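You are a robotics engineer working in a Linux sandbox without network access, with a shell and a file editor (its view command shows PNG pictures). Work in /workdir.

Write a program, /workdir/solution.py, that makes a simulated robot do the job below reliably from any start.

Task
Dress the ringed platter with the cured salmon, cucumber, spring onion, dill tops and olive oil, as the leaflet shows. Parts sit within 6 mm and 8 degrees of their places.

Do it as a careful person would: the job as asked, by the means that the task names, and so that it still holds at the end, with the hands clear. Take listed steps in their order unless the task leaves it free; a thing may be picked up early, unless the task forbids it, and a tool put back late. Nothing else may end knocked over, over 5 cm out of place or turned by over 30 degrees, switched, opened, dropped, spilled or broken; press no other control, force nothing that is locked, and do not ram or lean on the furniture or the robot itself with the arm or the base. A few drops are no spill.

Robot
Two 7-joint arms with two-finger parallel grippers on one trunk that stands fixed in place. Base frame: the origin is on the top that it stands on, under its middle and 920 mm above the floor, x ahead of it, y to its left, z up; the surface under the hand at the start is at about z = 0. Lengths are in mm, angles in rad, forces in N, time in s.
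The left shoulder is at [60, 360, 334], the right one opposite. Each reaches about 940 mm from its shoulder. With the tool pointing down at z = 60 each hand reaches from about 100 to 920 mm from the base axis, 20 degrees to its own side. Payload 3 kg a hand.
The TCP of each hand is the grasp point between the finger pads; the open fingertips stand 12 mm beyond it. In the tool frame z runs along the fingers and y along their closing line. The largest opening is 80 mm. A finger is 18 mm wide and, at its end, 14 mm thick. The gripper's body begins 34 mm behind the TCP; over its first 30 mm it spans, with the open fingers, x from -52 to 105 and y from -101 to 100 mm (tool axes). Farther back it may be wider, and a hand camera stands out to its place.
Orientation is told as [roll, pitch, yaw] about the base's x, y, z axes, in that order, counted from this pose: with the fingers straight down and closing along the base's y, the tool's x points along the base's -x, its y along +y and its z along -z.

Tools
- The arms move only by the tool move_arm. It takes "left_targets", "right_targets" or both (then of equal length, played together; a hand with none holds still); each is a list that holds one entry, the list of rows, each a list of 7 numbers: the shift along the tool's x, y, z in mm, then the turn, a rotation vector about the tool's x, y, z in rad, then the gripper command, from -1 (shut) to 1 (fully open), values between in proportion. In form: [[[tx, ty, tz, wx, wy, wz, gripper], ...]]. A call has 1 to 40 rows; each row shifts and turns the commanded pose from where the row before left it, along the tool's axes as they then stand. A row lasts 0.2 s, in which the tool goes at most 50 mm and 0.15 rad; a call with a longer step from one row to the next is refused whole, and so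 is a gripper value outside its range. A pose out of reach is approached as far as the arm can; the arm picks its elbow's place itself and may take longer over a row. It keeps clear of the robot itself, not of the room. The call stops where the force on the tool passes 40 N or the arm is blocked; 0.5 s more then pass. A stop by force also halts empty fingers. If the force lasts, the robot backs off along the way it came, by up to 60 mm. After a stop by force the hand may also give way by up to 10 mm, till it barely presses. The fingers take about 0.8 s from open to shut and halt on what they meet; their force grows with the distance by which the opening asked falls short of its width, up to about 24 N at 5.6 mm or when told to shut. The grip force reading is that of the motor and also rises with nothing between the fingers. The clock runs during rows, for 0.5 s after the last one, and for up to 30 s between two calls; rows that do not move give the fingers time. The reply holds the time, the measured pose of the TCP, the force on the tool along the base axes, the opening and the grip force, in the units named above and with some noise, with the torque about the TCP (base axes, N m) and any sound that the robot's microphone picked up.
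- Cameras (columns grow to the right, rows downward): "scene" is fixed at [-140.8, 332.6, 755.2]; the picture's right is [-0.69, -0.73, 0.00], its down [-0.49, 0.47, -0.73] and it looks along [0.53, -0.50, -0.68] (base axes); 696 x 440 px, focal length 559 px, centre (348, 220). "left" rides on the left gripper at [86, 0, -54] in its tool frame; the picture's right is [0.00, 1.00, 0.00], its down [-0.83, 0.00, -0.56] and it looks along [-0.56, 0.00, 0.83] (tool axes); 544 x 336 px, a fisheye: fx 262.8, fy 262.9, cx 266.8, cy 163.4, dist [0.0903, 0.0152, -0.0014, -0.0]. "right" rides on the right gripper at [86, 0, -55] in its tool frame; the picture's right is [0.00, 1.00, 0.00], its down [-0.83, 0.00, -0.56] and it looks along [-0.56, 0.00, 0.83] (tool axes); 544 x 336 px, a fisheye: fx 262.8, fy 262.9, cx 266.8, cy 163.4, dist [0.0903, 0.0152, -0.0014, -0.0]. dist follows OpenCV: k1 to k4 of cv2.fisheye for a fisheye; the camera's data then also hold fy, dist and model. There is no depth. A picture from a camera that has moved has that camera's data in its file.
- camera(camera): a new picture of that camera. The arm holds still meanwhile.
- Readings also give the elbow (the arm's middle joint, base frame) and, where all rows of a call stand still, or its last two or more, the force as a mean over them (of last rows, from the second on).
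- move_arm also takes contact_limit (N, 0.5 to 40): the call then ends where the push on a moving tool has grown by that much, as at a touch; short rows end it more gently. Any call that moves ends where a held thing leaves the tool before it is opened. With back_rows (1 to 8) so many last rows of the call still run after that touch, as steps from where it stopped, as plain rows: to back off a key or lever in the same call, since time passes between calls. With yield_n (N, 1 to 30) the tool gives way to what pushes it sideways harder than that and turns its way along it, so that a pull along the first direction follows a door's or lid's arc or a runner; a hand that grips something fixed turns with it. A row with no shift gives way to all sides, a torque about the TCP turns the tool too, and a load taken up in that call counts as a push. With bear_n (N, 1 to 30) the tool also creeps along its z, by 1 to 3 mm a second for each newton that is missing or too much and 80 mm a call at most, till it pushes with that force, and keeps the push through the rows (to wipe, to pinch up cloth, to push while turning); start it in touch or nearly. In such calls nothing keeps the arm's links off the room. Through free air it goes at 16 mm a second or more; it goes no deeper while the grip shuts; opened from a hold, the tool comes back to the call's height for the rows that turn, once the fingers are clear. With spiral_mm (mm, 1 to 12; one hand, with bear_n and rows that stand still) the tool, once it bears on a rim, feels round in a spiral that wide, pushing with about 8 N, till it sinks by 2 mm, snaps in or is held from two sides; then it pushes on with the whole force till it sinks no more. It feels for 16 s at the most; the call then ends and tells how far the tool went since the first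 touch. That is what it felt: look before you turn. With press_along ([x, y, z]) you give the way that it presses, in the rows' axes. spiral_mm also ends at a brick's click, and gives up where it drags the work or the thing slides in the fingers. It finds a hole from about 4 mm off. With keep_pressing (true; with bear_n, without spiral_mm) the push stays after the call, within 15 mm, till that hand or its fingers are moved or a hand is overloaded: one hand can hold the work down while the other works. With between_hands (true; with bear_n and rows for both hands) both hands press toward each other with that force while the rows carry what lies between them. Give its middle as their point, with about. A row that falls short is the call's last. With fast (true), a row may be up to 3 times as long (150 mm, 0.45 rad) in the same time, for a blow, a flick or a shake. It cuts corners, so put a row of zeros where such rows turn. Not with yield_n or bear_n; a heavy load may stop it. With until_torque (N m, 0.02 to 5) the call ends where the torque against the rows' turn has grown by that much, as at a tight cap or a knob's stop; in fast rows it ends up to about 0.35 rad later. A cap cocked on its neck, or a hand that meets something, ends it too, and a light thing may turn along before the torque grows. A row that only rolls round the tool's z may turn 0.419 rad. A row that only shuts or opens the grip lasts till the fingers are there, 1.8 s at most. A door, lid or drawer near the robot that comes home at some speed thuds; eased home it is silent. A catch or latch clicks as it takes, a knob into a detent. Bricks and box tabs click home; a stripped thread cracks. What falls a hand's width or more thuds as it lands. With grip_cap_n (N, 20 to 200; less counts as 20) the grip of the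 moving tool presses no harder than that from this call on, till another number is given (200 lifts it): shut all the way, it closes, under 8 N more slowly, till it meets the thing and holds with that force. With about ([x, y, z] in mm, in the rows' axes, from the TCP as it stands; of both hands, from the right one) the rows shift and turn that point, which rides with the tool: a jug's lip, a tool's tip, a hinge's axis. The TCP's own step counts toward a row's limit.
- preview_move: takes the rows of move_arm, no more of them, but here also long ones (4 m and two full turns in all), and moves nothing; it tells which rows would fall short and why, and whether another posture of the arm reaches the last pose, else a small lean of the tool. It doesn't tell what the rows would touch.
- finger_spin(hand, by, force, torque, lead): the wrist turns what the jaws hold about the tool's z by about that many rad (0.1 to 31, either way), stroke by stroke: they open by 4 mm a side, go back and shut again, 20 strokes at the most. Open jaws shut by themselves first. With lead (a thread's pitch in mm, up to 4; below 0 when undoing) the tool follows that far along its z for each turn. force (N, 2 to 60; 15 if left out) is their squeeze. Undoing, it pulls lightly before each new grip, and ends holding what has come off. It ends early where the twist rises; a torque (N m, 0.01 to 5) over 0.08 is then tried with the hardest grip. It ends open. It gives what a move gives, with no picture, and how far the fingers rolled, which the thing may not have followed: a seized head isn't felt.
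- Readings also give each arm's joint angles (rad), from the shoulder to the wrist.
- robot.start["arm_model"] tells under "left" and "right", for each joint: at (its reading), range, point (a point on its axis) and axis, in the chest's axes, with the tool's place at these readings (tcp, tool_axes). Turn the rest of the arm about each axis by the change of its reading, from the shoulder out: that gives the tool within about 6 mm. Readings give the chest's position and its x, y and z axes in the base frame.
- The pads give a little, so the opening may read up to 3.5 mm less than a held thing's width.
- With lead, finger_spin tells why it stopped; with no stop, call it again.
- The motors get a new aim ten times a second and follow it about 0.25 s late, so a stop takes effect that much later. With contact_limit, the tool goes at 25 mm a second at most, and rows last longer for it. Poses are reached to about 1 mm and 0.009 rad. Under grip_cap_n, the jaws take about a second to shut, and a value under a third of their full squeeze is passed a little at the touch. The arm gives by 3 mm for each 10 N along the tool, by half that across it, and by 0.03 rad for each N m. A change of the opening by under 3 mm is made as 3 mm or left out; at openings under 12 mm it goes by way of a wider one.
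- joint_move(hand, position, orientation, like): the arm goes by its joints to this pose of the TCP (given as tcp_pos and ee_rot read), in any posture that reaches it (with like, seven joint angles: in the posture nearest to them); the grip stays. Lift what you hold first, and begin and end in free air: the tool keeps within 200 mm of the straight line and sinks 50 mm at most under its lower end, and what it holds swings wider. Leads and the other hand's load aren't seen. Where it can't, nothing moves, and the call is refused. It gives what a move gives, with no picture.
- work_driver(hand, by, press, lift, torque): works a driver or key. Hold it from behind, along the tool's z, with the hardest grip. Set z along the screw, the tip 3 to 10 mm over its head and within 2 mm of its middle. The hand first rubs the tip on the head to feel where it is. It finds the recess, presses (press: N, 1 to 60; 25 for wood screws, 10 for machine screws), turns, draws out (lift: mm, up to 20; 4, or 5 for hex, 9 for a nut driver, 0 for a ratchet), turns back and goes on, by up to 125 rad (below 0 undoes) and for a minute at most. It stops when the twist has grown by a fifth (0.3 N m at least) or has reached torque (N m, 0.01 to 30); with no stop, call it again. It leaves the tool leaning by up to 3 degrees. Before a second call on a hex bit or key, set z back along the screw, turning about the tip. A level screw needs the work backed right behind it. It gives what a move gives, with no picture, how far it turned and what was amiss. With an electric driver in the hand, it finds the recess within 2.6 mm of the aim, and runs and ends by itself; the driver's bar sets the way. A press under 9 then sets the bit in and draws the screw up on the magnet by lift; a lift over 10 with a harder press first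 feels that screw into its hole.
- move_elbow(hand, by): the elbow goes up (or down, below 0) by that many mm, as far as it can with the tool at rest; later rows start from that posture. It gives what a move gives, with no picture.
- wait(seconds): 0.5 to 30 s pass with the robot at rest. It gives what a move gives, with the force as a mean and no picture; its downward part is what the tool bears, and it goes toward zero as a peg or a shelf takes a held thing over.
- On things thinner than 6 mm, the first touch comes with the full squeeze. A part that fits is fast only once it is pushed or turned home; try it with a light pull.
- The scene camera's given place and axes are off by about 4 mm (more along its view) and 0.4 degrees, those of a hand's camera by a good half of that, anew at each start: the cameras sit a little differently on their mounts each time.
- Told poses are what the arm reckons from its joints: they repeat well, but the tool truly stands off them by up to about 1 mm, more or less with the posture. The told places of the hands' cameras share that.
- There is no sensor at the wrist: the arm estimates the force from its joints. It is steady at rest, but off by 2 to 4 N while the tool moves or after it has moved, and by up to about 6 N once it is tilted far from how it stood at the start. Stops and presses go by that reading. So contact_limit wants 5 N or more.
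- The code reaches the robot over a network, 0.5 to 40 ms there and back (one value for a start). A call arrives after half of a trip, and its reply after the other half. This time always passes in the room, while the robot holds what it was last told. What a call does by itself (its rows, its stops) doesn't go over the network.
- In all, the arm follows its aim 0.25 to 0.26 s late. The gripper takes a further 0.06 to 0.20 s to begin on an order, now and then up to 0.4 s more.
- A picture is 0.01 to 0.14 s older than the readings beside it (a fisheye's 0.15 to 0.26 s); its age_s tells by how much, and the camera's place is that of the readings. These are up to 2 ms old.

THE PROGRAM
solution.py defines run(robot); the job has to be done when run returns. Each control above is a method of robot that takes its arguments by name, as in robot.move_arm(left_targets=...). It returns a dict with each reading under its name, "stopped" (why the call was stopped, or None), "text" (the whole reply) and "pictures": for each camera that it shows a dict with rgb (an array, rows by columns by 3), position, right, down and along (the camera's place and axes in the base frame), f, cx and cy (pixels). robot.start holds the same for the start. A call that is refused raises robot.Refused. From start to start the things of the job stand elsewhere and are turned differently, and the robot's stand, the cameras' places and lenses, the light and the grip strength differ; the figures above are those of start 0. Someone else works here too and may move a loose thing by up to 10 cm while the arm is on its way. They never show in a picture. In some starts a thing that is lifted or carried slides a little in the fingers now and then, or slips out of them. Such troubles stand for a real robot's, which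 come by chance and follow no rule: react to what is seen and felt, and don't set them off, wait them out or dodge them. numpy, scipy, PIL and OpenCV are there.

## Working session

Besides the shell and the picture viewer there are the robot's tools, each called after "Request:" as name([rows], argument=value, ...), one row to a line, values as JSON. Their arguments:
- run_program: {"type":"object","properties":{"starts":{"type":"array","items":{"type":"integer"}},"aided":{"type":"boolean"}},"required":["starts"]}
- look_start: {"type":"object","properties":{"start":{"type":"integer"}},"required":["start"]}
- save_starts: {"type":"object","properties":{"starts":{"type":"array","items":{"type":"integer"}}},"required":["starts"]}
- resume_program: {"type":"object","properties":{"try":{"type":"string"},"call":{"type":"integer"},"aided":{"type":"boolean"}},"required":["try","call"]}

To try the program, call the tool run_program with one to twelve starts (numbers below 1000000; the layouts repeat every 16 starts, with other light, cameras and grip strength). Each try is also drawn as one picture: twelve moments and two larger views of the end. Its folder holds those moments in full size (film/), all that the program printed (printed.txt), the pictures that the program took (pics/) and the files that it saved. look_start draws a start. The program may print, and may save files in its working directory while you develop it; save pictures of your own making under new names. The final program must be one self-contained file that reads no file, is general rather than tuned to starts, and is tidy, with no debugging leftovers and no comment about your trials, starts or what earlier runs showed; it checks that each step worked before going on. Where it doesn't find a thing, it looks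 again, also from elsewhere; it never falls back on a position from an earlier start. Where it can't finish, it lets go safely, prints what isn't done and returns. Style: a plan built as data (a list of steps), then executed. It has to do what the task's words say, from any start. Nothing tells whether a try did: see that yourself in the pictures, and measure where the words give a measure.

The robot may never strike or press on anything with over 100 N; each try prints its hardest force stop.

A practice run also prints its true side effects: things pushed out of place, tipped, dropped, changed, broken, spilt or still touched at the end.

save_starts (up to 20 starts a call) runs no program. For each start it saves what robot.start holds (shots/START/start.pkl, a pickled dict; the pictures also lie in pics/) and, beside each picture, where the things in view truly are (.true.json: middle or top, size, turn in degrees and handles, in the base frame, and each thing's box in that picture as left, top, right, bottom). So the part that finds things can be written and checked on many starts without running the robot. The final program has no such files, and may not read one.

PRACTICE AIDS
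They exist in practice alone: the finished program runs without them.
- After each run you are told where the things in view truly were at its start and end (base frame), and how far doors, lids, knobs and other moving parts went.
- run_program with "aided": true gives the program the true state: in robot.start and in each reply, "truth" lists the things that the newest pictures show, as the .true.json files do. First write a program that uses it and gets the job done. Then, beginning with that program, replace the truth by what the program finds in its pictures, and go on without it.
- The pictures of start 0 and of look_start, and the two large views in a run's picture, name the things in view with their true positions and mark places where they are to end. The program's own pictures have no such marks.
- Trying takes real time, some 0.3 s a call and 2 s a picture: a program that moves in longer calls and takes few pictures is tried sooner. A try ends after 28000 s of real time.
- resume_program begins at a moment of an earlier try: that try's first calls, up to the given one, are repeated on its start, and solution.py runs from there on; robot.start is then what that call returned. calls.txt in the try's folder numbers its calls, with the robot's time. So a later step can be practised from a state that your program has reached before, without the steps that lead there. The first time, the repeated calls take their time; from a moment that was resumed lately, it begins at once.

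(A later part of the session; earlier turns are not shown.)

Request:
run_program(starts=[220,221,222,223,224,225,226,227,228,229,230,231])

```text
start 220: the program ran to its end; ended at 1426 s after 1125 calls; force stops 0; side effects: none; picture: runs/064_start220/film.png
truly, at the start (base frame, mm): ringed platter middle [350.0, -120.0, 7.0], turned -90.0 degrees; cucumber cup middle [200.0, 109.0, 21.0], turned -49.0 degrees; salmon roll middle [507.0, -298.0, 15.0], turned 121.0 degrees; dill top middle [516.0, 168.0, 6.0], turned 99.0 degrees; cucumber ribbon curl middle [380.0, 63.0, 14.0], turned -10.0 degrees; spring onion brush middle [462.0, 175.0, 37.0], turned -93.0 degrees; cucumber cup middle [173.0, -143.0, 13.0], turned -145.0 degrees; salmon roll middle [171.0, -268.0, 15.0], turned -4.0 degrees; dill top middle [516.0, -126.0, 6.0], turned 144.0 degrees; cucumber ribbon curl middle [299.0, 79.0, 22.0], turned 3.0 degrees; spring onion brush middle [458.0, 111.0, 37.0], turned -93.0 degrees; cucumber cup middle [287.0, 150.0, 21.0], turned 56.0 degrees; salmon roll middle [412.0, -271.0, 23.0], turned 45.0 degrees; dill top middle [384.0, 148.0, 6.0], turned -38.0 degrees; cucumber ribbon curl middle [189.0, -61.0, 14.0], turned 24.0 degrees; spring onion brush middle [455.0, 47.0, 37.0], turned -93.0 degrees
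truly, at the end (base frame, mm): ringed platter middle [350.0, -120.0, 7.0], turned -90.0 degrees; cucumber cup middle [318.0, -61.0, 22.0], turned -57.0 degrees; salmon roll middle [317.0, -179.0, 33.0], turned 143.0 degrees; dill top middle [313.0, -179.0, 54.0], turned -161.0 degrees; cucumber ribbon curl middle [385.0, -61.0, 23.0], turned 14.0 degrees; spring onion brush middle [385.0, -179.0, 41.0], turned -111.0 degrees; cucumber cup middle [319.0, -178.0, 22.0], turned 158.0 degrees; salmon roll middle [318.0, -63.0, 33.0], turned 45.0 degrees; dill top middle [416.0, -122.0, 54.0], turned -140.0 degrees; cucumber ribbon curl middle [384.0, -178.0, 23.0], turned -47.0 degrees; spring onion brush middle [282.0, -121.0, 41.0], turned -113.0 degrees; cucumber cup middle [420.0, -119.0, 22.0], turned 33.0 degrees; salmon roll middle [419.0, -121.0, 33.0], turned 74.0 degrees; dill top middle [313.0, -64.0, 54.0], turned -140.0 degrees; cucumber ribbon curl middle [282.0, -120.0, 23.0], turned 1.0 degrees; spring onion brush middle [385.0, -61.0, 41.0], turned -104.0 degrees
235 views 1773 s

start 221: the program ran to its end; ended at 1531 s after 1125 calls; force stops 0; side effects: none; picture: runs/064_start221/film.png
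truly, at the start (base frame, mm): ringed platter middle [350.0, -120.0, 7.0], turned -90.0 degrees; cucumber cup middle [212.0, 159.0, 21.0], turned -90.0 degrees; salmon roll middle [183.0, -313.0, 23.0], turned -119.0 degrees; dill top middle [596.0, 86.0, 6.0], turned 79.0 degrees; cucumber ribbon curl middle [420.0, 134.0, 14.0], turned 51.0 degrees; spring onion brush middle [495.0, 138.0, 37.0], turned -90.0 degrees; cucumber cup middle [212.0, 95.0, 21.0], turned -65.0 degrees; salmon roll middle [426.0, -305.0, 15.0], turned 102.0 degrees; dill top middle [339.0, 148.0, 6.0], turned 43.0 degrees; cucumber ribbon curl middle [394.0, 53.0, 14.0], turned -173.0 degrees; spring onion brush middle [495.0, 74.0, 37.0], turned -90.0 degrees; cucumber cup middle [189.0, -72.0, 13.0], turned -80.0 degrees; salmon roll middle [512.0, -102.0, 15.0], turned 33.0 degrees; dill top middle [612.0, 193.0, 6.0], turned 138.0 degrees; cucumber ribbon curl middle [320.0, 43.0, 18.0], turned -99.0 degrees; spring onion brush middle [495.0, 10.0, 37.0], turned -90.0 degrees
truly, at the end (base frame, mm): ringed platter middle [350.0, -120.0, 7.0], turned -90.0 degrees; cucumber cup middle [317.0, -178.0, 22.0], turned -131.0 degrees; salmon roll middle [315.0, -178.0, 33.0], turned -176.0 degrees; dill top middle [414.0, -118.0, 54.0], turned 180.0 degrees; cucumber ribbon curl middle [384.0, -178.0, 23.0], turned 31.0 degrees; spring onion brush middle [384.0, -179.0, 41.0], turned -124.0 degrees; cucumber cup middle [319.0, -59.0, 22.0], turned -60.0 degrees; salmon roll middle [318.0, -61.0, 33.0], turned 132.0 degrees; dill top middle [314.0, -63.0, 54.0], turned -142.0 degrees; cucumber ribbon curl middle [384.0, -60.0, 23.0], turned -137.0 degrees; spring onion brush middle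 [281.0, -119.0, 41.0], turned -94.0 degrees; cucumber cup middle [421.0, -120.0, 22.0], turned -135.0 degrees; salmon roll middle [419.0, -121.0, 33.0], turned 54.0 degrees; dill top middle [313.0, -177.0, 54.0], turned 150.0 degrees; cucumber ribbon curl middle [282.0, -120.0, 23.0], turned 88.0 degrees; spring onion brush middle [384.0, -60.0, 41.0], turned -69.0 degrees
217 views 1945 s

start 222: the program ran to its end; ended at 1634 s after 1195 calls; force stops 0; side effects: none; picture: runs/064_start222/film.png
truly, at the start (base frame, mm): ringed platter middle [350.0, -170.0, 7.0], turned -90.0 degrees; cucumber cup middle [212.0, 109.0, 21.0], turned -90.0 degrees; salmon roll middle [171.0, -335.0, 15.0], turned 32.0 degrees; dill top middle [537.0, 42.0, 6.0], turned -31.0 degrees; cucumber ribbon curl middle [273.0, 109.0, 22.0], turned -90.0 degrees; spring onion brush middle [495.0, 88.0, 37.0], turned -90.0 degrees; cucumber cup middle [176.0, -6.0, 21.0], turned 72.0 degrees; salmon roll middle [180.0, -445.0, 15.0], turned 158.0 degrees; dill top middle [680.0, 84.0, 6.0], turned -67.0 degrees; cucumber ribbon curl middle [321.0, 10.0, 18.0], turned -15.0 degrees; spring onion brush middle [495.0, 24.0, 37.0], turned -90.0 degrees; cucumber cup middle [411.0, 39.0, 13.0], turned -31.0 degrees; salmon roll middle [360.0, -433.0, 23.0], turned -172.0 degrees; dill top middle [454.0, 135.0, 6.0], turned 173.0 degrees; cucumber ribbon curl middle [178.0, -157.0, 14.0], turned -107.0 degrees; spring onion brush middle [495.0, -40.0, 37.0], turned -90.0 degrees
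truly, at the end (base frame, mm): ringed platter middle [350.0, -170.0, 7.0], turned -90.0 degrees; cucumber cup middle [317.0, -229.0, 22.0], turned 73.0 degrees; salmon roll middle [318.0, -111.0, 33.0], turned 81.0 degrees; dill top middle [415.0, -169.0, 54.0], turned 179.0 degrees; cucumber ribbon curl middle [383.0, -229.0, 23.0], turned -130.0 degrees; spring onion brush middle [384.0, -229.0, 41.0], turned -107.0 degrees; cucumber cup middle [318.0, -110.0, 22.0], turned -171.0 degrees; salmon roll middle [316.0, -229.0, 33.0], turned -109.0 degrees; dill top middle [312.0, -228.0, 54.0], turned -172.0 degrees; cucumber ribbon curl middle [384.0, -110.0, 23.0], turned 47.0 degrees; spring onion brush middle [282.0, -172.0, 41.0], turned 69.0 degrees; cucumber cup middle [421.0, -170.0, 22.0], turned -36.0 degrees; salmon roll middle [419.0, -170.0, 33.0], turned -158.0 degrees; dill top middle [313.0, -112.0, 54.0], turned -140.0 degrees; cucumber ribbon curl middle [283.0, -171.0, 23.0], turned -91.0 degrees; spring onion brush middle [385.0, -111.0, 41.0], turned -76.0 degrees
225 views 2025 s

start 223: the program ran to its end; ended at 1483 s after 1114 calls; force stops 0; side effects: none; picture: runs/064_start223/film.png
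truly, at the start (base frame, mm): ringed platter middle [350.0, -120.0, 7.0], turned -90.0 degrees; cucumber cup middle [212.0, 159.0, 21.0], turned -90.0 degrees; salmon roll middle [489.0, -283.0, 15.0], turned -1.0 degrees; dill top middle [593.0, 116.0, 6.0], turned 75.0 degrees; cucumber ribbon curl middle [280.0, 130.0, 22.0], turned -177.0 degrees; spring onion brush middle [498.0, 138.0, 37.0], turned -89.0 degrees; cucumber cup middle [386.0, 153.0, 13.0], turned 90.0 degrees; salmon roll middle [260.0, -343.0, 23.0], turned -169.0 degrees; dill top middle [397.0, 70.0, 6.0], turned 69.0 degrees; spring onion brush middle [499.0, 74.0, 37.0], turned -89.0 degrees; cucumber cup middle [187.0, 45.0, 21.0], turned 44.0 degrees; salmon roll middle [444.0, -300.0, 15.0], turned 175.0 degrees; dill top middle [525.0, -221.0, 6.0], turned -118.0 degrees; cucumber ribbon curl middle [312.0, 47.0, 20.0], turned -11.0 degrees; spring onion brush middle [501.0, 10.0, 37.0], turned -89.0 degrees; olive oil dish middle [486.0, -364.0, 14.0], turned -29.0 degrees
truly, at the end (base frame, mm): ringed platter middle [350.0, -120.0, 7.0], turned -90.0 degrees; cucumber cup middle [318.0, -62.0, 22.0], turned -79.0 degrees; salmon roll middle [419.0, -120.0, 33.0], turned 12.0 degrees; dill top middle [312.0, -179.0, 54.0], turned -160.0 degrees; cucumber ribbon curl middle [383.0, -177.0, 23.0], turned 127.0 degrees; spring onion brush middle [383.0, -176.0, 41.0], turned -111.0 degrees; cucumber cup middle [319.0, -179.0, 22.0], turned 37.0 degrees; salmon roll middle [317.0, -180.0, 33.0], turned 78.0 degrees; dill top middle [315.0, -65.0, 54.0], turned -139.0 degrees; cucumber ribbon curl middle [282.0, -120.0, 23.0], turned -107.0 degrees; spring onion brush middle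 [282.0, -120.0, 41.0], turned -87.0 degrees; cucumber cup middle [421.0, -119.0, 22.0], turned -55.0 degrees; salmon roll middle [319.0, -63.0, 33.0], turned -155.0 degrees; dill top middle [415.0, -118.0, 54.0], turned -179.0 degrees; cucumber ribbon curl middle [384.0, -61.0, 23.0], turned 50.0 degrees; spring onion brush middle [384.0, -61.0, 41.0], turned -68.0 degrees
the cucumber cup on ring 1: the cucumber cup is not where it was
220 views 1922 s

start 224: the program ran to its end; ended at 2086 s after 1565 calls; force stops 0; side effects: none; picture: runs/064_start224/film.png
truly, at the start (base frame, mm): ringed platter middle [350.0, -220.0, 7.0], turned -90.0 degrees; cucumber cup middle [212.0, 59.0, 21.0], turned -90.0 degrees; salmon roll middle [254.0, -463.0, 23.0], turned -114.0 degrees; dill top middle [574.0, 72.0, 6.0], turned 127.0 degrees; cucumber ribbon curl middle [411.0, 10.0, 14.0], turned 14.0 degrees; spring onion brush middle [495.0, 38.0, 37.0], turned -90.0 degrees; cucumber cup middle [322.0, -66.0, 17.0], turned -176.0 degrees; salmon roll middle [186.0, -335.0, 14.0], turned 8.0 degrees; dill top middle [501.0, -139.0, 6.0], turned 79.0 degrees; cucumber ribbon curl middle [193.0, -112.0, 19.0], turned 158.0 degrees; spring onion brush middle [495.0, -26.0, 37.0], turned -90.0 degrees; cucumber cup middle [181.0, -247.0, 13.0], turned 95.0 degrees; salmon roll middle [469.0, -391.0, 15.0], turned 18.0 degrees; dill top middle [493.0, -328.0, 6.0], turned 35.0 degrees; cucumber ribbon curl middle [345.0, -1.0, 14.0], turned 5.0 degrees; spring onion brush middle [495.0, -90.0, 37.0], turned -90.0 degrees
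truly, at the end (base frame, mm): ringed platter middle [350.0, -220.0, 7.0], turned -90.0 degrees; cucumber cup middle [314.0, -280.0, 22.0], turned 22.0 degrees; salmon roll middle [312.0, -281.0, 33.0], turned -86.0 degrees; dill top middle [309.0, -282.0, 54.0], turned -162.0 degrees; cucumber ribbon curl middle [383.0, -278.0, 23.0], turned 0.0 degrees; spring onion brush middle [384.0, -278.0, 41.0], turned -123.0 degrees; cucumber cup middle [417.0, -220.0, 22.0], turned 157.0 degrees; salmon roll middle [318.0, -162.0, 33.0], turned 172.0 degrees; dill top middle [410.0, -221.0, 54.0], turned -155.0 degrees; cucumber ribbon curl middle [283.0, -220.0, 23.0], turned -129.0 degrees; spring onion brush middle [283.0, -220.0, 41.0], turned 64.0 degrees; cucumber cup middle [319.0, -161.0, 22.0], turned -98.0 degrees; salmon roll middle [415.0, -221.0, 33.0], turned 71.0 degrees; dill top middle [314.0, -164.0, 54.0], turned -140.0 degrees; cucumber ribbon curl middle [385.0, -161.0, 23.0], turned -36.0 degrees; spring onion brush middle [385.0, -162.0, 41.0], turned -81.0 degrees
the cucumber cup on ring 1: it has slipped out of the fingers
268 views 2558 s

start 225: the program ran to its end; ended at 1557 s after 1168 calls; force stops 0; side effects: none; picture: runs/064_start225/film.png
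truly, at the start (base frame, mm): ringed platter middle [350.0, -120.0, 7.0], turned -90.0 degrees; salmon roll middle [248.0, -438.0, 15.0], turned 76.0 degrees; dill top middle [548.0, 189.0, 6.0], turned 168.0 degrees; cucumber ribbon curl middle [273.0, 159.0, 22.0], turned -90.0 degrees; spring onion brush middle [495.0, 138.0, 37.0], turned -90.0 degrees; dill top middle [393.0, 139.0, 6.0], turned 6.0 degrees; cucumber ribbon curl middle [337.0, 94.0, 14.0], turned -174.0 degrees; spring onion brush middle [495.0, 74.0, 37.0], turned -90.0 degrees; cucumber cup middle [420.0, 41.0, 13.0], turned -56.0 degrees; salmon roll middle [242.0, -323.0, 23.0], turned -83.0 degrees; dill top middle [512.0, -203.0, 6.0], turned -102.0 degrees; cucumber ribbon curl middle [378.0, -281.0, 22.0], turned 80.0 degrees; spring onion brush middle [495.0, 10.0, 37.0], turned -90.0 degrees; olive oil dish middle [447.0, -310.0, 14.0], turned 7.0 degrees; leaflet middle [663.0, -141.0, 133.0], turned -89.0 degrees; garnish block middle [495.0, 90.0, 12.0], turned -90.0 degrees
truly, at the end (base frame, mm): ringed platter middle [350.0, -120.0, 7.0], turned -90.0 degrees; cucumber cup middle [318.0, -179.0, 22.0], turned -154.0 degrees; salmon roll middle [317.0, -179.0, 33.0], turned -52.0 degrees; dill top middle [312.0, -179.0, 54.0], turned -160.0 degrees; cucumber ribbon curl middle [384.0, -179.0, 23.0], turned -116.0 degrees; spring onion brush middle [384.0, -180.0, 41.0], turned -105.0 degrees; cucumber cup middle [319.0, -61.0, 22.0], turned -123.0 degrees; salmon roll middle [419.0, -120.0, 33.0], turned -157.0 degrees; dill top middle [313.0, -61.0, 53.0], turned -140.0 degrees; cucumber ribbon curl middle [384.0, -62.0, 23.0], turned -131.0 degrees; spring onion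 brush middle [283.0, -120.0, 41.0], turned -101.0 degrees; cucumber cup middle [419.0, -120.0, 22.0], turned -67.0 degrees; salmon roll middle [319.0, -63.0, 33.0], turned 140.0 degrees; dill top middle [415.0, -116.0, 53.0], turned -179.0 degrees; cucumber ribbon curl middle [282.0, -120.0, 23.0], turned 59.0 degrees; spring onion brush middle [383.0, -61.0, 41.0], turned -79.0 degrees
the salmon roll on ring 5: it has slipped out of the fingers
245 views 1972 s

start 226: the program ran to its end; ended at 1809 s after 1360 calls; force stops 0; side effects: none; picture: runs/064_start226/film.png
truly, at the start (base frame, mm): ringed platter middle [350.0, -70.0, 7.0], turned -90.0 degrees; cucumber cup middle [212.0, 209.0, 21.0], turned -90.0 degrees; salmon roll middle [175.0, -121.0, 15.0], turned 57.0 degrees; dill top middle [621.0, 189.0, 6.0], turned -107.0 degrees; cucumber ribbon curl middle [189.0, -42.0, 14.0], turned 118.0 degrees; spring onion brush middle [477.0, 207.0, 37.0], turned -88.0 degrees; cucumber cup middle [380.0, 193.0, 13.0], turned -138.0 degrees; salmon roll middle [413.0, -228.0, 14.0], turned -81.0 degrees; dill top middle [504.0, -18.0, 6.0], turned 155.0 degrees; cucumber ribbon curl middle [273.0, 145.0, 22.0], turned -20.0 degrees; spring onion brush middle [479.0, 143.0, 37.0], turned -88.0 degrees; cucumber cup middle [212.0, 81.0, 21.0], turned -40.0 degrees; salmon roll middle [495.0, -94.0, 15.0], turned 44.0 degrees; dill top middle [504.0, -151.0, 6.0], turned -12.0 degrees; cucumber ribbon curl middle [273.0, 81.0, 22.0], turned 50.0 degrees; spring onion brush middle [481.0, 79.0, 37.0], turned -88.0 degrees
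truly, at the end (base frame, mm): ringed platter middle [350.0, -70.0, 7.0], turned -90.0 degrees; cucumber cup middle [319.0, -129.0, 22.0], turned -124.0 degrees; salmon roll middle [320.0, -13.0, 33.0], turned 129.0 degrees; dill top middle [313.0, -130.0, 54.0], turned -159.0 degrees; cucumber ribbon curl middle [281.0, -70.0, 23.0], turned 90.0 degrees; spring onion brush middle [385.0, -132.0, 41.0], turned -111.0 degrees; cucumber cup middle [319.0, -11.0, 22.0], turned -90.0 degrees; salmon roll middle [318.0, -130.0, 33.0], turned 158.0 degrees; dill top middle [415.0, -70.0, 54.0], turned -170.0 degrees; cucumber ribbon curl middle [385.0, -131.0, 23.0], turned -44.0 degrees; spring onion brush middle [281.0, -70.0, 41.0], turned -84.0 degrees; cucumber cup middle [421.0, -70.0, 22.0], turned -17.0 degrees; salmon roll middle [420.0, -72.0, 33.0], turned 39.0 degrees; dill top middle [315.0, -14.0, 54.0], turned -140.0 degrees; cucumber ribbon curl middle [385.0, -12.0, 23.0], turned 24.0 degrees; spring onion brush middle [385.0, -12.0, 41.0], turned -96.0 degrees
the salmon roll on ring 5: it has slipped out of the fingers
262 views 2192 s

start 227: the program ran to its end; ended at 1649 s after 1290 calls; force stops 0; side effects: none; picture: runs/064_start227/film.png
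truly, at the start (base frame, mm): ringed platter middle [346.0, -125.0, 7.0], turned -90.0 degrees; cucumber cup middle [424.0, 61.0, 13.0], turned 153.0 degrees; salmon roll middle [481.0, -317.0, 15.0], turned -171.0 degrees; dill top middle [588.0, 167.0, 6.0], turned -166.0 degrees; cucumber ribbon curl middle [432.0, 153.0, 14.0], turned -95.0 degrees; spring onion brush middle [495.0, 138.0, 37.0], turned -90.0 degrees; cucumber cup middle [212.0, 95.0, 21.0], turned -65.0 degrees; salmon roll middle [235.0, -407.0, 23.0], turned 20.0 degrees; dill top middle [359.0, 98.0, 6.0], turned -152.0 degrees; cucumber ribbon curl middle [313.0, 158.0, 19.0], turned -178.0 degrees; spring onion brush middle [495.0, 74.0, 37.0], turned -90.0 degrees; cucumber cup middle [212.0, 31.0, 21.0], turned -40.0 degrees; salmon roll middle [316.0, -367.0, 23.0], turned -130.0 degrees; dill top middle [356.0, 30.0, 6.0], turned -147.0 degrees; cucumber ribbon curl middle [175.0, -90.0, 14.0], turned -85.0 degrees; spring onion brush middle [495.0, 10.0, 37.0], turned -90.0 degrees
truly, at the end (base frame, mm): ringed platter middle [346.0, -125.0, 7.0], turned -90.0 degrees; cucumber cup middle [417.0, -124.0, 22.0], turned 170.0 degrees; salmon roll middle [417.0, -126.0, 33.0], turned -147.0 degrees; dill top middle [306.0, -187.0, 54.0], turned -145.0 degrees; cucumber ribbon curl middle [381.0, -181.0, 23.0], turned -108.0 degrees; spring onion brush middle [381.0, -182.0, 41.0], turned -113.0 degrees; cucumber cup middle [312.0, -185.0, 22.0], turned -106.0 degrees; salmon roll middle [311.0, -186.0, 33.0], turned -129.0 degrees; dill top middle [310.0, -68.0, 54.0], turned -141.0 degrees; cucumber ribbon curl middle [278.0, -126.0, 23.0], turned 85.0 degrees; spring onion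 brush middle [278.0, -126.0, 41.0], turned -45.0 degrees; cucumber cup middle [316.0, -67.0, 22.0], turned -30.0 degrees; salmon roll middle [316.0, -68.0, 33.0], turned 139.0 degrees; dill top middle [412.0, -124.0, 54.0], turned -180.0 degrees; cucumber ribbon curl middle [381.0, -65.0, 23.0], turned -164.0 degrees; spring onion brush middle [380.0, -66.0, 41.0], turned -108.0 degrees
the olive oil dish on the middle ring: it stopped 13 mm above its seat
the olive oil dish on the middle ring: it stopped 12 mm above its seat
the olive oil dish on the middle ring: it stopped 12 mm above its seat
258 views 2151 s

start 228: the program ran to its end; ended at 1980 s after 1482 calls; force stops 0; side effects: none; picture: runs/064_start228/film.png
truly, at the start (base frame, mm): ringed platter middle [350.0, -120.0, 7.0], turned -90.0 degrees; cucumber cup middle [212.0, 159.0, 21.0], turned -90.0 degrees; salmon roll middle [172.0, -257.0, 15.0], turned -176.0 degrees; dill top middle [630.0, 136.0, 6.0], turned -85.0 degrees; cucumber ribbon curl middle [379.0, 67.0, 14.0], turned -179.0 degrees; spring onion brush middle [495.0, 138.0, 37.0], turned -90.0 degrees; cucumber cup middle [212.0, 95.0, 21.0], turned -65.0 degrees; salmon roll middle [184.0, -403.0, 15.0], turned 93.0 degrees; dill top middle [518.0, -60.0, 6.0], turned 107.0 degrees; cucumber ribbon curl middle [189.0, -140.0, 14.0], turned -68.0 degrees; spring onion brush middle [495.0, 74.0, 37.0], turned -90.0 degrees; cucumber cup middle [183.0, 3.0, 21.0], turned -160.0 degrees; salmon roll middle [271.0, -439.0, 15.0], turned 116.0 degrees; dill top middle [442.0, 192.0, 6.0], turned -34.0 degrees; cucumber ribbon curl middle [311.0, 50.0, 20.0], turned -58.0 degrees; spring onion brush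 middle [495.0, 10.0, 37.0], turned -90.0 degrees
truly, at the end (base frame, mm): ringed platter middle [350.0, -120.0, 7.0], turned -90.0 degrees; cucumber cup middle [318.0, -178.0, 22.0], turned -137.0 degrees; salmon roll middle [415.0, -123.0, 33.0], turned -19.0 degrees; dill top middle [313.0, -180.0, 54.0], turned -151.0 degrees; cucumber ribbon curl middle [383.0, -62.0, 23.0], turned -170.0 degrees; spring onion brush middle [385.0, -179.0, 41.0], turned -107.0 degrees; cucumber cup middle [315.0, -62.0, 22.0], turned -62.0 degrees; salmon roll middle [315.0, -64.0, 33.0], turned 177.0 degrees; dill top middle [413.0, -125.0, 54.0], turned -142.0 degrees; cucumber ribbon curl middle [282.0, -120.0, 23.0], turned 147.0 degrees; spring onion brush middle [281.0, -119.0, 41.0], turned -79.0 degrees; cucumber cup middle [416.0, -122.0, 22.0], turned 115.0 degrees; salmon roll middle [318.0, -179.0, 33.0], turned -157.0 degrees; dill top middle [313.0, -67.0, 54.0], turned -107.0 degrees; cucumber ribbon curl middle [385.0, -179.0, 23.0], turned 129.0 degrees; spring onion brush middle [383.0, -62.0, 41.0], turned -79.0 degrees
the dill top on ring 5: the fingers met something on their way to the dill top
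252 views 2517 s

start 229: the program ran to its end; ended at 1325 s after 1025 calls; force stops 0; side effects: none; picture: runs/064_start229/film.png
truly, at the start (base frame, mm): ringed platter middle [350.0, -120.0, 7.0], turned -90.0 degrees; cucumber cup middle [363.0, 144.0, 13.0], turned 175.0 degrees; salmon roll middle [179.0, -99.0, 15.0], turned 8.0 degrees; dill top middle [428.0, 150.0, 6.0], turned -105.0 degrees; cucumber ribbon curl middle [409.0, 71.0, 14.0], turned 41.0 degrees; spring onion brush middle [495.0, 138.0, 37.0], turned -90.0 degrees; cucumber cup middle [191.0, 129.0, 21.0], turned 127.0 degrees; salmon roll middle [176.0, -186.0, 15.0], turned -40.0 degrees; dill top middle [591.0, 118.0, 6.0], turned 120.0 degrees; cucumber ribbon curl middle [273.0, 95.0, 22.0], turned -20.0 degrees; spring onion brush middle [495.0, 74.0, 37.0], turned -90.0 degrees; cucumber cup middle [212.0, 31.0, 21.0], turned -40.0 degrees; salmon roll middle [514.0, -208.0, 15.0], turned 169.0 degrees; dill top middle [443.0, -309.0, 6.0], turned -94.0 degrees; cucumber ribbon curl middle [273.0, 31.0, 22.0], turned 50.0 degrees; spring onion brush middle [495.0, 10.0, 37.0], turned -90.0 degrees
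truly, at the end (base frame, mm): ringed platter middle [350.0, -120.0, 7.0], turned -90.0 degrees; cucumber cup middle [319.0, -62.0, 22.0], turned -158.0 degrees; salmon roll middle [318.0, -64.0, 33.0], turned 22.0 degrees; dill top middle [312.0, -64.0, 54.0], turned -141.0 degrees; cucumber ribbon curl middle [384.0, -61.0, 23.0], turned 95.0 degrees; spring onion brush middle [384.0, -180.0, 41.0], turned -95.0 degrees; cucumber cup middle [319.0, -179.0, 22.0], turned 98.0 degrees; salmon roll middle [318.0, -179.0, 33.0], turned -16.0 degrees; dill top middle [313.0, -178.0, 54.0], turned -160.0 degrees; cucumber ribbon curl middle [384.0, -179.0, 23.0], turned -38.0 degrees; spring onion brush middle [283.0, -121.0, 41.0], turned -113.0 degrees; cucumber cup middle [420.0, -119.0, 22.0], turned -79.0 degrees; salmon roll middle [420.0, -119.0, 33.0], turned -155.0 degrees; dill top middle [416.0, -121.0, 54.0], turned -130.0 degrees; cucumber ribbon curl middle [282.0, -120.0, 23.0], turned 27.0 degrees; spring onion brush middle [384.0, -61.0, 41.0], turned -75.0 degrees
209 views 1681 s

start 230: the program ran to its end; ended at 2268 s after 1719 calls; force stops 0; side effects: none; picture: runs/064_start230/film.png
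truly, at the start (base frame, mm): ringed platter middle [350.0, -320.0, 7.0], turned -90.0 degrees; cucumber cup middle [193.0, -296.0, 13.0], turned -80.0 degrees; salmon roll middle [304.0, -565.0, 23.0], turned 128.0 degrees; dill top middle [425.0, -144.0, 6.0], turned -48.0 degrees; cucumber ribbon curl middle [357.0, -138.0, 14.0], turned -79.0 degrees; spring onion brush middle [509.0, -48.0, 37.0], turned -89.0 degrees; cucumber cup middle [173.0, -83.0, 19.0], turned 103.0 degrees; salmon roll middle [186.0, -406.0, 15.0], turned -117.0 degrees; dill top middle [433.0, -51.0, 6.0], turned 95.0 degrees; cucumber ribbon curl middle [342.0, -58.0, 14.0], turned 106.0 degrees; spring onion brush middle [510.0, -112.0, 37.0], turned -89.0 degrees; cucumber cup middle [174.0, -162.0, 20.0], turned -74.0 degrees; salmon roll middle [495.0, -596.0, 15.0], turned -75.0 degrees; dill top middle [527.0, -269.0, 6.0], turned 154.0 degrees; cucumber ribbon curl middle [273.0, -169.0, 22.0], turned 50.0 degrees; spring onion brush middle [511.0, -176.0, 37.0], turned -89.0 degrees
truly, at the end (base frame, mm): ringed platter middle [350.0, -320.0, 7.0], turned -90.0 degrees; cucumber cup middle [318.0, -379.0, 22.0], turned -109.0 degrees; salmon roll middle [317.0, -262.0, 33.0], turned 3.0 degrees; dill top middle [312.0, -263.0, 54.0], turned -140.0 degrees; cucumber ribbon curl middle [385.0, -261.0, 23.0], turned -113.0 degrees; spring onion brush middle [385.0, -378.0, 41.0], turned -101.0 degrees; cucumber cup middle [318.0, -261.0, 22.0], turned 103.0 degrees; salmon roll middle [413.0, -321.0, 33.0], turned -53.0 degrees; dill top middle [304.0, -321.0, 23.0], turned -166.0 degrees; cucumber ribbon curl middle [385.0, -378.0, 23.0], turned 81.0 degrees; spring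 onion brush middle [283.0, -321.0, 41.0], turned 115.0 degrees; cucumber cup middle [415.0, -320.0, 22.0], turned -65.0 degrees; salmon roll middle [320.0, -379.0, 33.0], turned 173.0 degrees; dill top middle [411.0, -324.0, 54.0], turned -126.0 degrees; cucumber ribbon curl middle [282.0, -321.0, 23.0], turned 76.0 degrees; spring onion brush middle [385.0, -261.0, 41.0], turned -107.0 degrees
the cucumber cup on ring 5: the right arm refused a move: it found no way there; nothing moved
the cucumber cup on ring 5: the right arm refused a move: it found no way there; nothing moved
the salmon roll on ring 3: it has slipped out of the fingers
378 views 2839 s

start 231: the program ran to its end; ended at 1644 s after 1238 calls; force stops 0; side effects: none; picture: runs/064_start231/film.png
truly, at the start (base frame, mm): ringed platter middle [350.0, -120.0, 7.0], turned -90.0 degrees; cucumber cup middle [212.0, 159.0, 21.0], turned -90.0 degrees; salmon roll middle [425.0, -298.0, 14.0], turned 92.0 degrees; dill top middle [506.0, 168.0, 41.0], turned -94.0 degrees; cucumber ribbon curl middle [341.0, 154.0, 14.0], turned -17.0 degrees; spring onion brush middle [506.0, 140.0, 37.0], turned -93.0 degrees; cucumber cup middle [212.0, 95.0, 21.0], turned -65.0 degrees; salmon roll middle [498.0, -376.0, 15.0], turned 55.0 degrees; dill top middle [434.0, 158.0, 6.0], turned 5.0 degrees; cucumber ribbon curl middle [418.0, 63.0, 14.0], turned -52.0 degrees; spring onion brush middle [503.0, 76.0, 37.0], turned -93.0 degrees; cucumber cup middle [187.0, -82.0, 13.0], turned -96.0 degrees; salmon roll middle [502.0, -220.0, 15.0], turned -72.0 degrees; dill top middle [598.0, 103.0, 6.0], turned -131.0 degrees; cucumber ribbon curl middle [175.0, -183.0, 14.0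], turned 128.0 degrees; spring onion brush middle [499.0, 12.0, 37.0], turned -93.0 degrees
truly, at the end (base frame, mm): ringed platter middle [350.0, -120.0, 7.0], turned -90.0 degrees; cucumber cup middle [319.0, -178.0, 22.0], turned -152.0 degrees; salmon roll middle [315.0, -64.0, 33.0], turned 151.0 degrees; dill top middle [310.0, -65.0, 54.0], turned -152.0 degrees; cucumber ribbon curl middle [383.0, -178.0, 23.0], turned -50.0 degrees; spring onion brush middle [383.0, -178.0, 41.0], turned 33.0 degrees; cucumber cup middle [316.0, -62.0, 22.0], turned -75.0 degrees; salmon roll middle [318.0, -178.0, 33.0], turned 100.0 degrees; dill top middle [415.0, -119.0, 54.0], turned -180.0 degrees; cucumber ribbon curl middle [384.0, -61.0, 23.0], turned -1.0 degrees; spring onion brush middle [284.0, -120.0, 41.0], turned -82.0 degrees; cucumber cup middle [420.0, -119.0, 22.0], turned -101.0 degrees; salmon roll middle [419.0, -119.0, 33.0], turned -75.0 degrees; dill top middle [315.0, -176.0, 54.0], turned 160.0 degrees; cucumber ribbon curl middle [284.0, -120.0, 23.0], turned -50.0 degrees; spring onion brush middle [384.0, -62.0, 41.0], turned -97.0 degrees
229 views 2052 s
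```

```bash
cd /workdir/dev; ls ../runs/064_start220 | head -20; for f in ../runs/064*; do echo $f $(grep -E "after m|PRINT" $f/dev.txt | sed -E 's/.*after m/m/; s/ spin.*//; s/ dir /@/; s/.*PRINT/|/' | cut -c1-70); done
```

```text
calls.txt
dev.txt
film
film.png
log.pkl
log_070.pkl
log_140.pkl
log_210.pkl
pics
printed.txt
solution.py
../runs/064_start220 m2.5@45 m2.0@-37 m1.2@160 | 235 views 1773 s
../runs/064_start221 m1.7@-2 m1.5@-29 m4.9@-43 m4.2@97 | 217 views 1945 s
../runs/064_start222 m2.7@18 m0.3@3 m4.1@-20 m1.7@4 | 225 views 2025 s
../runs/064_start223 | the cucumber cup on ring 1: the cucumber cup is not where it was m2.5@28 m1.3@1 m0.6@-13 | 220 views 1922 s
../runs/064_start224 | the cucumber cup on ring 1: it has slipped out of the fingers m3.7@20 m6.5@91 m3.4@1 m0.9@6 m6.2@28 m6.8@113 m6.0@24 m6.3@128 m5.1@50 | 268 views 2558 s
../runs/064_start225 | the salmon roll on ring 5: it has slipped out of the fingers m3.1@-22 m1.0@-22 m4.9@54 m3.2@44 | 245 views 1972 s
../runs/064_start226 | the salmon roll on ring 5: it has slipped out of the fingers m1.2@15 m1.4@-35 m1.3@159 | 262 views 2192 s
../runs/064_start227 | the olive oil dish on the middle ring: it stopped 13 mm above its se | the olive oil dish on the middle ring: it stopped 12 mm above its se | the olive oil dish on the middle ring: it stopped 12 mm above its se | the salmon roll on ring 5: the right arm refused a move: it found no | the spring onion brush on ring 2: it has shifted in the fingers | the spring onion brush on ring 6: it has shifted in the fingers m1.6@16 m3.2@-37 m4.0@9 m6.6@82 m4.2@37 | 258 views 2151 s
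../runs/064_start228 m3.7@32 m6.0@112 m4.9@136 m5.0@81 m4.3@47 m6.5@87 m5.2@95 m3.1@46 | the dill top on ring 5: the fingers met something on their way to th m2.5@27 | 252 views 2517 s
../runs/064_start229 m2.5@-7 m1.7@-3 m2.9@19 | 209 views 1681 s
../runs/064_start230 | the cucumber cup on ring 5: the right arm refused a move: it found n | the cucumber cup on ring 5: the right arm refused a move: it found n | the salmon roll on ring 3: it has slipped out of the fingers m4.6@-13 m4.9@85 m4.7@47 m2.5@140 | the dill top on ring 5: it has slipped out of the fingers m-1.0@-154 | the dill top on ring 5: no dill top is to be seen | the dill top on ring 5: no dill top is to be seen | the dill top on ring 5: no dill top is to be seen | the dill top on ring 5: no dill top is to be seen | the dill top on ring 5: no dill top is to be seen | the dill top on ring 5: no dill top is to be seen | the dill top on ring 5: no dill top is to be seen | the dill top on ring 5: no dill top is to be seen | Not done: the dill top on ring 5 | 378 views 2839 s
../runs/064_start231 m2.6@31 m7.7@174 m4.6@68 m2.5@35 m0.4@-6 | 229 views 2052 s
```

```bash
cd /workdir/dev; grep -A60 "== the dill top on ring 1" ../runs/064_start224/dev.txt | grep -vE "squeeze|inspect" | cut -c1-170 | head -40; grep -B1 -A28 "^def plan_regrip" src/70_grasp.py; sed -n 1,75p src/70_grasp.py
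```

```text
  1186 v185 == the dill top on ring 1
  1199 v188  fit measure_seated moved [-0.9  0.1 -0. ] 0 deg a0.51 roll [ 420.4 -219.    33.7] t0  [-0.1 -0.1  0.1] [-0.  -0.   0.3]
  1212 v191 plan right StopoverFalse cost 6.0 lean -0 axis -76 h 58 off 2 w 34.8
  1221 v192  fit grip moved [-0.   0.3 -0. ] 0 deg a0.99  top [ 500.1 -137.     9.2] t78 
  1227 v192 move short [-0.7 -0.3 -0.9] F 0.0
  1260 v192 release right side 90 gap 27.9 stem y 0.5 belly -151 spin []
  1284 v195 plan right Seat cost 3.2 lean 36 axis -42 h 58 off 4 w 32.8
  1292 v196  fit grip moved [-0.3  0.2  0. ] 0 deg a0.99  top [ 463.5 -483.9    9.3] t78 
  1319 v198  fit measure_load moved [-1.  -0.7  0.2] 0 deg a0.94  top [ 499.4 -221.4  186.2] t0  [ 0.3 -0.4 -0. ] [0.4 1.4 0.6]
  1329 v199 move short [1.  0.7 0.4] F 4.6
  1341 v202 move short [ 0.9 -0.1  0.4] F 4.1
  1341 v202 release right side -1 gap 29.7 stem y 1.4 belly -179 spin []
  1369 v205  fit measure_seated moved [-1.  -0.7  0. ] 0 deg a0.59 roll [ 419.4 -219.7   33.7] t0  [0.1 0.3 0.1] [0.4 1.4 0.6]
  1369 v205 after m3.7 dir 20 spin []
  1369 v205 plan left NoneType cost 0.1 lean 9 axis 12 h 58 off 0 w 32.8
  1395 v206 move short [-0.7  0.1  1. ] F 5.0
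  1434 v209  fit measure_seated moved [-2.8 -0.9  0. ] 0 deg a0.57 roll [ 416.6 -220.6   33.7] t0  [0.1 0.3 0.1] [0.1 0.2 0.5]
  1434 v209 after m6.5 dir 91 spin []
  1434 v209 plan left NoneType cost 0.1 lean -8 axis -6 h 58 off 0 w 32.8
  1468 v210 move short [-0.2 -0.8 -0.7] F 3.2
  1484 v210 move short [0.7 0.7 0. ] F 0.1
  1507 v213  fit measure_seated moved [-1.4 -0.7 -0. ] 0 deg a0.55 roll [ 415.2 -221.3   33.7] t0  [0.1 0.3 0.1] [0.  0.2 0.5]
  1507 v213 after m3.4 dir 1 spin []
  1507 v213 == the dill top on ring 3
  1517 v216  fit measure_seated moved [ 0.2 -0.3 -0. ] 0 deg a0.57 roll [ 319.7 -161.5   32.7] t0  [0.1 0.3 0.1] [0.  0.2 0.5]
  1530 v219 plan right StopoverFalse cost 5.7 lean -0 axis -77 h 58 off 2 w 34.8
  1539 v220  fit grip moved [-0.4  0.4 -0. ] 0 deg a0.99  top [ 493.  -326.2    9. ] t78 
  1562 v220 release right side 150 gap 30.9 stem y -0.3 belly 157 spin []
  1568 v220 move short [ 0.7 -0.2  0.8] F 0.0
  1580 v223 plan right Seat cost 4.0 lean 36 axis -42 h 58 off 4 w 32.8
  1589 v224  fit grip moved [-0.5  0.6  0. ] 0 deg a1.00  top [ 464.9 -481.6    9.2] t78 

def plan_regrip(arms, dill):
    """How to hold a planted dill top by its head, across its belly, with room to raise it."""
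    holds, grasps = seating_holds(DILL), []
    spins = turn(UP, np.arctan2(dill.belly[1], dill.belly[0]) + np.array([0, np.pi]))
    frames = (pose(rotation=spins) @ holds.frames[:, None]).reshape(-1, 4, 4)
    tools, raised = dill.frame @ frames, pose(dill.foot) @ frames
    for arm in arms:
        costs = np.repeat(holds.costs, 2) + lean_costs(tools)
        costs += sum(clearance_costs(arm, at, holds.opening, [dill]) for at in (tools, raised))
        if approach := find_approach(arm, tools, costs, holds.opening, lambda tool: None, [dill]):
            grasps.append(Grasp(arm, approach, holds, None, approach.cost))
    if not grasps:
        raise Setback("no hand gets at the dill top")
    return min(grasps, key=lambda grasp: grasp.cost)
# ---------------------------------------------------------------- choosing a grasp

FINGER_MARGIN, HAND_MARGIN = 1.0, 4.0

# A tool pose, the posture at the free point above it, and the way from that pose to that point.
Approach = namedtuple("Approach", "tool posture way cost")
# Tool poses in a part's frame with their costs, how to close on it, and the opening that passes it.
Holds = namedtuple("Holds", "frames costs pinch opening")
# How a hand takes a part, and for which goal.
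Grasp = namedtuple("Grasp", "arm approach holds goal cost")


def side_holds(kind, span, pinch, spare, pitches, offsets):
    """Holds that close across a part's axis, between the two heights of `span`."""
    low, high = span
    pitch, height, offset = (grid.ravel() for grid in np.meshgrid(
        np.array(pitches) * DEG, np.arange(high + 6, low + 4, -2.7), offsets))
    frames = pose(np.c_[offset, 0 * offset, height], attitude(0, pitch))
    x, _, z = np.moveaxis(carried(inverse(frames), UP * np.arange(low, high + 1)[:, None]), -1, 0)
    contact = ((np.abs(x) < 8) & (z > -7.5) & (z < 10)).sum(-1)
    costs = 3 * ramp(contact, 15, 0) + np.abs(offset) / 5
    if kind.slender:
        costs += np.abs(height - (low + high) / 2) / 6
    hand = beads(HAND_CAPSULES)
    room = Part(kind, np.zeros(3), UP).distance(carried(frames, hand[:, :3])) - hand[:, 3]
    keep = (contact >= 6) & (room.min(-1) > 5)
    return Holds(frames[keep], costs[keep], pinch, pinch.width + spare)


def seating_holds(kind):
    """Holds that leave a part's lower end free and in sight."""
    if kind.slender:
        return side_holds(kind, kind.handle, kind.pinch, 14.0, range(-54, 19, 6), range(-4, 5, 2))
    return side_holds(kind, kind.handle, kind.pinch, 10.0, range(-60, 61, 6), range(-8, 9, 4))


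def handle_holds(kind):
    return side_holds(kind, kind.handle, kind.pinch, 10.0, range(-90, 91, 6), range(-8, 9, 4))


def head_holds(part):
    """Holds that close level on the bushy head of a lying part, also askew to its stem."""
    kind = part.kind
    middle = pose(np.mean(kind.handle) * UP - UP)
    options = [(side * part.tilt, skew * DEG, lean * DEG, short) for side in (-1, 1)
               for skew in np.r_[-54:-19:8, 0, 22:55:8] for lean in range(-48, 49, 8)
               for short in (0, 2, 4, 6)]
    frames = [middle @ pose(rotation=attitude(0, pitch) @ DOWNWARD @ attitude(skew, lean))
              @ pose(-short * UP) for pitch, skew, lean, short in options]
    costs = [2 * skew ** 2 + 3 * skew ** 8 + (short / 4) ** 2 for _, skew, _, short in options]
    pinch = kind.pinch._replace(width=kind.pinch.width + 2)
    return Holds(np.array(frames), np.array(costs), pinch, pinch.width + 5)


def stem_holds(span):
    """Holds on the bare stem of a dill top."""
    return side_holds(DILL, span, Pinch(4.0, 0.6, 1.2, 0.2, 12.0), 7.0,
                      np.r_[-114:-41:12, 42:115:12], np.r_[-9.5:-3:1.5, 0, 3.5:10:1.5])


def end_holds(kind):
    """Holds that close on the two ends of a round part."""
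    axes = np.array([[0, 1, 0], [0, 0, 1], [1, 0, 0.0]]).T
    shifts = np.array([(-short, aside, kind.height / 2 - 0.5)
                       for short in range(0, 13, 3) for aside in range(-9, 10, 3)])
    frames = np.concatenate([pose(shifts, axes), pose(shifts, axes @ turn(UP, np.pi))])
    pinch = kind.pinch._replace(width=kind.height + 1)
    return Holds(frames, 2 + norm(frames[:, :2, 3]) / 7, pinch, kind.height + 10.0)


def centred(load):
    """A part in the tool frame, as the closing fingers have pushed it between them."""
    height = np.clip((4 * UP - load.foot) @ load.axis, 0, load.kind.height)
    if abs(load.axis[1]) > 0.9:
        height = load.kind.height / 2
```

```bash
cd /workdir/dev; cat rl.py; cat t85.py | head -40; cat t86.py | head -40; grep -n -A14 "^COLOURS" src/40_view.py; grep -n -B1 -A4 "^DILL\|^SALMON" src/30_scene.py; df -h /workdir | tail -1
```

```text
"load the log of a dev run"
import pickle,glob,numpy as np,cv2,lib
from lib import *
from data import crop,overlay,compare
from mont import mont
np.set_printoptions(precision=1,suppress=True,linewidth=200)
KINDS={k.name:k for k in (OIL,CUP,CURL,SALMON,ONION,DILL)}
def cooked(r): return r and Part(KINDS[r[0]],r[1],r[2],step=None if r[3] is None else PLAN[r[3]])
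def pp(p): return f'{p.kind.name[-4:]} {p.middle} t{p.tilt/DEG:.0f}' if p else 'None'
class Run:
    def __init__(s,name):
        s.dir=sorted(glob.glob(f'/workdir/runs/*{name}' if '_' in str(name) else f'/workdir/runs/*_start{name}'))[-1]
        s.L,s.sc,s.cal=pickle.load(open(s.dir+'/log.pkl','rb'));s.lens={}
        for f in sorted(glob.glob(s.dir+'/log_*.pkl')): s.L+=pickle.load(open(f,'rb'))
    def view(s,k):
        e=s.L[k];p=dict(e['picture'],rgb=cv2.imdecode(e['picture']['rgb'],1))
        if e['side'] not in s.lens:
            l=s.lens[e['side']]=Lens(p);l.correction,l.white=s.cal[e['side']]
        return View(p,s.lens[e['side']],e['tool'],e['gap'],e['bodies'])
    def scene(s,k=None):
        d=dict(s.sc);d['parts']=[cooked(r) for r in (d['parts'] if k is None else s.L[k]['parts'])]
        return Scene(**{k:v for k,v in d.items() if k in Scene.__dataclass_fields__})
    def where(s,tag): return [k for k,e in enumerate(s.L) if tag in e['tag']]
    def truth(s,k,p):
        T=[t for t in s.L[k]['truth'] if t['name'][-4:]==p.kind.name[-4:] and norm(p.middle-t['centre'])<30]
        return min(T,key=lambda t:norm(p.middle-t['centre'])) if T else None
    def cook(s,k):
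        "a Cook on a kinematic stand-in, in the state of view k"
        import sim
        n=int(s.dir.split('start')[-1]);rb=sim.Fake(n);rb.note=print;e=s.L[k]
        Arm.has_grip=lambda s:True;c=Cook(rb,PLAN);cols=c.scene.columns;vars(c.scene).update(vars(s.scene(k)));c.scene.columns=cols
        for a in c.arms:
            d=e['arms'][a.side];rb.d[a.side+'_finger_gap']=d['gap'];a.read(rb.put(a.side,d['q']));a.load=cooked(d['load']);a.opening=d['opening'];a.asked_gap=min(d['gap'],80)
        return c
from rl import *
H,D=pickle.load(open('/tmp/H.pkl','rb'));T=np.array([d['td']['tilt'] for d in D])
for c in H:
    h=np.array(H[c])[:,:2]
    for ctr in ((.5,0),(1.5,0),(2,.3),(2.5,.3)):
        r=norm(h-ctr);print(c,ctr,'bad',np.sort(r[T>=8])[[0,1,2,4,8,16,32]],'good',np.sort(r[(T<=5)&(h[:,0]>1)&(abs(h[:,1])<4)])[-8:])
from rl import *
D=pickle.load(open('/tmp/p061.pkl','rb'))+pickle.load(open('/tmp/p060.pkl','rb'))
offsets = np.mgrid[-22:23, -22:23, 44:66].reshape(3, -1).T
S=[]
for d in D[::3]:
    S.append(np.prod([sample(view.mask('leaf'), view.project(d['roll'].foot + offsets)) for view in d['vs']], 0).sum())
    for v in d['vs']: v.masks.clear()
print(np.sort(S).round())
43:COLOURS = {
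44-    "green": lambda r, g, b: ramp((1.15 * g - r - 0.15 * b - 0.6) / (g + 4), 0.02, 0.1) * (b < g),
45-    "stalk": lambda r, g, b: ramp(g / (r + 0.5), 0.9, 0.96) * between(b / (g + 0.5), 0.2, 0.95, 0.05),
46-    "leaf": lambda r, g, b: ramp((g - 1.6 * r + 0.45 * b) / (g + 3), -0.02, 0.12) * (b < 0.9 * g)
47-    * ramp(r, 40, 25),
48-    "red": lambda r, g, b: ramp((r - 1.55 * g) / (r + 5), 0.02, 0.16),
49-    "yellow": lambda r, g, b: between((r - 1.5) / (g + 0.5), 0.96, 1.27, 0.04)
50-    * ramp((b + 1) / (g + 0.5), 0.44, 0.3),
51-    "wood": lambda r, g, b: between(r / (g + 0.5), 1.14, 1.5, 0.04)
52-    * between(b / (g + 0.5), 0.35, 0.9, 0.05) * ramp(g, 16, 26),
53-    "pale": lambda r, g, b: between(b / (r + 0.5), 0.75, 1.35, 0.06) * ramp(g, 25, 40),
54-    "white": lambda r, g, b: between(b / (r + 0.5), 0.8, 1.3, 0.06) * ramp(g, 50, 66),
55-    "grey": lambda r, g, b: between(b / (r + 0.5), 0.65, 1.4, 0.06) * ramp(g, 66, 50)
56-    * (1 - COLOURS["green"](r, g, b)),
57-    "blue": lambda r, g, b: ramp(b / (g + 3), 1.2, 1.6),
38-            (8, 25), Pinch(44.5, 3.8, 2.0))
39:SALMON = Kind("salmon roll", "red", ((0, 30, 14),), ((0, 13.2), (27, 13.4)),
40-              (3, 28), Pinch(28.0, 0.3, 1.5, 0.35, 6.0))
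41-ONION = Kind("spring onion brush", "green", ((0, 48, 6.5), (48, 64, 9)), ((0, 5.6), (41, 5.4)),
42-             (38, 58), Pinch(12.8, 2.3, 2.0), crown=((41, 5.4), (60, 8)))
43:DILL = Kind("dill top", "green", ((0, 40, 2.5), (40, 52, 9), (52, 72, 15)), ((0, 2.0), (38, 2.0)),
44-            (52, 66), Pinch(32.8, 1.0, 3.0, 0.4, 12.0), crown=((38, 2), (58, 13), (67, 10)))
45-
46-
47-@dataclass(eq=False)
/dev/vda        252G   27G   55G  33% /
```

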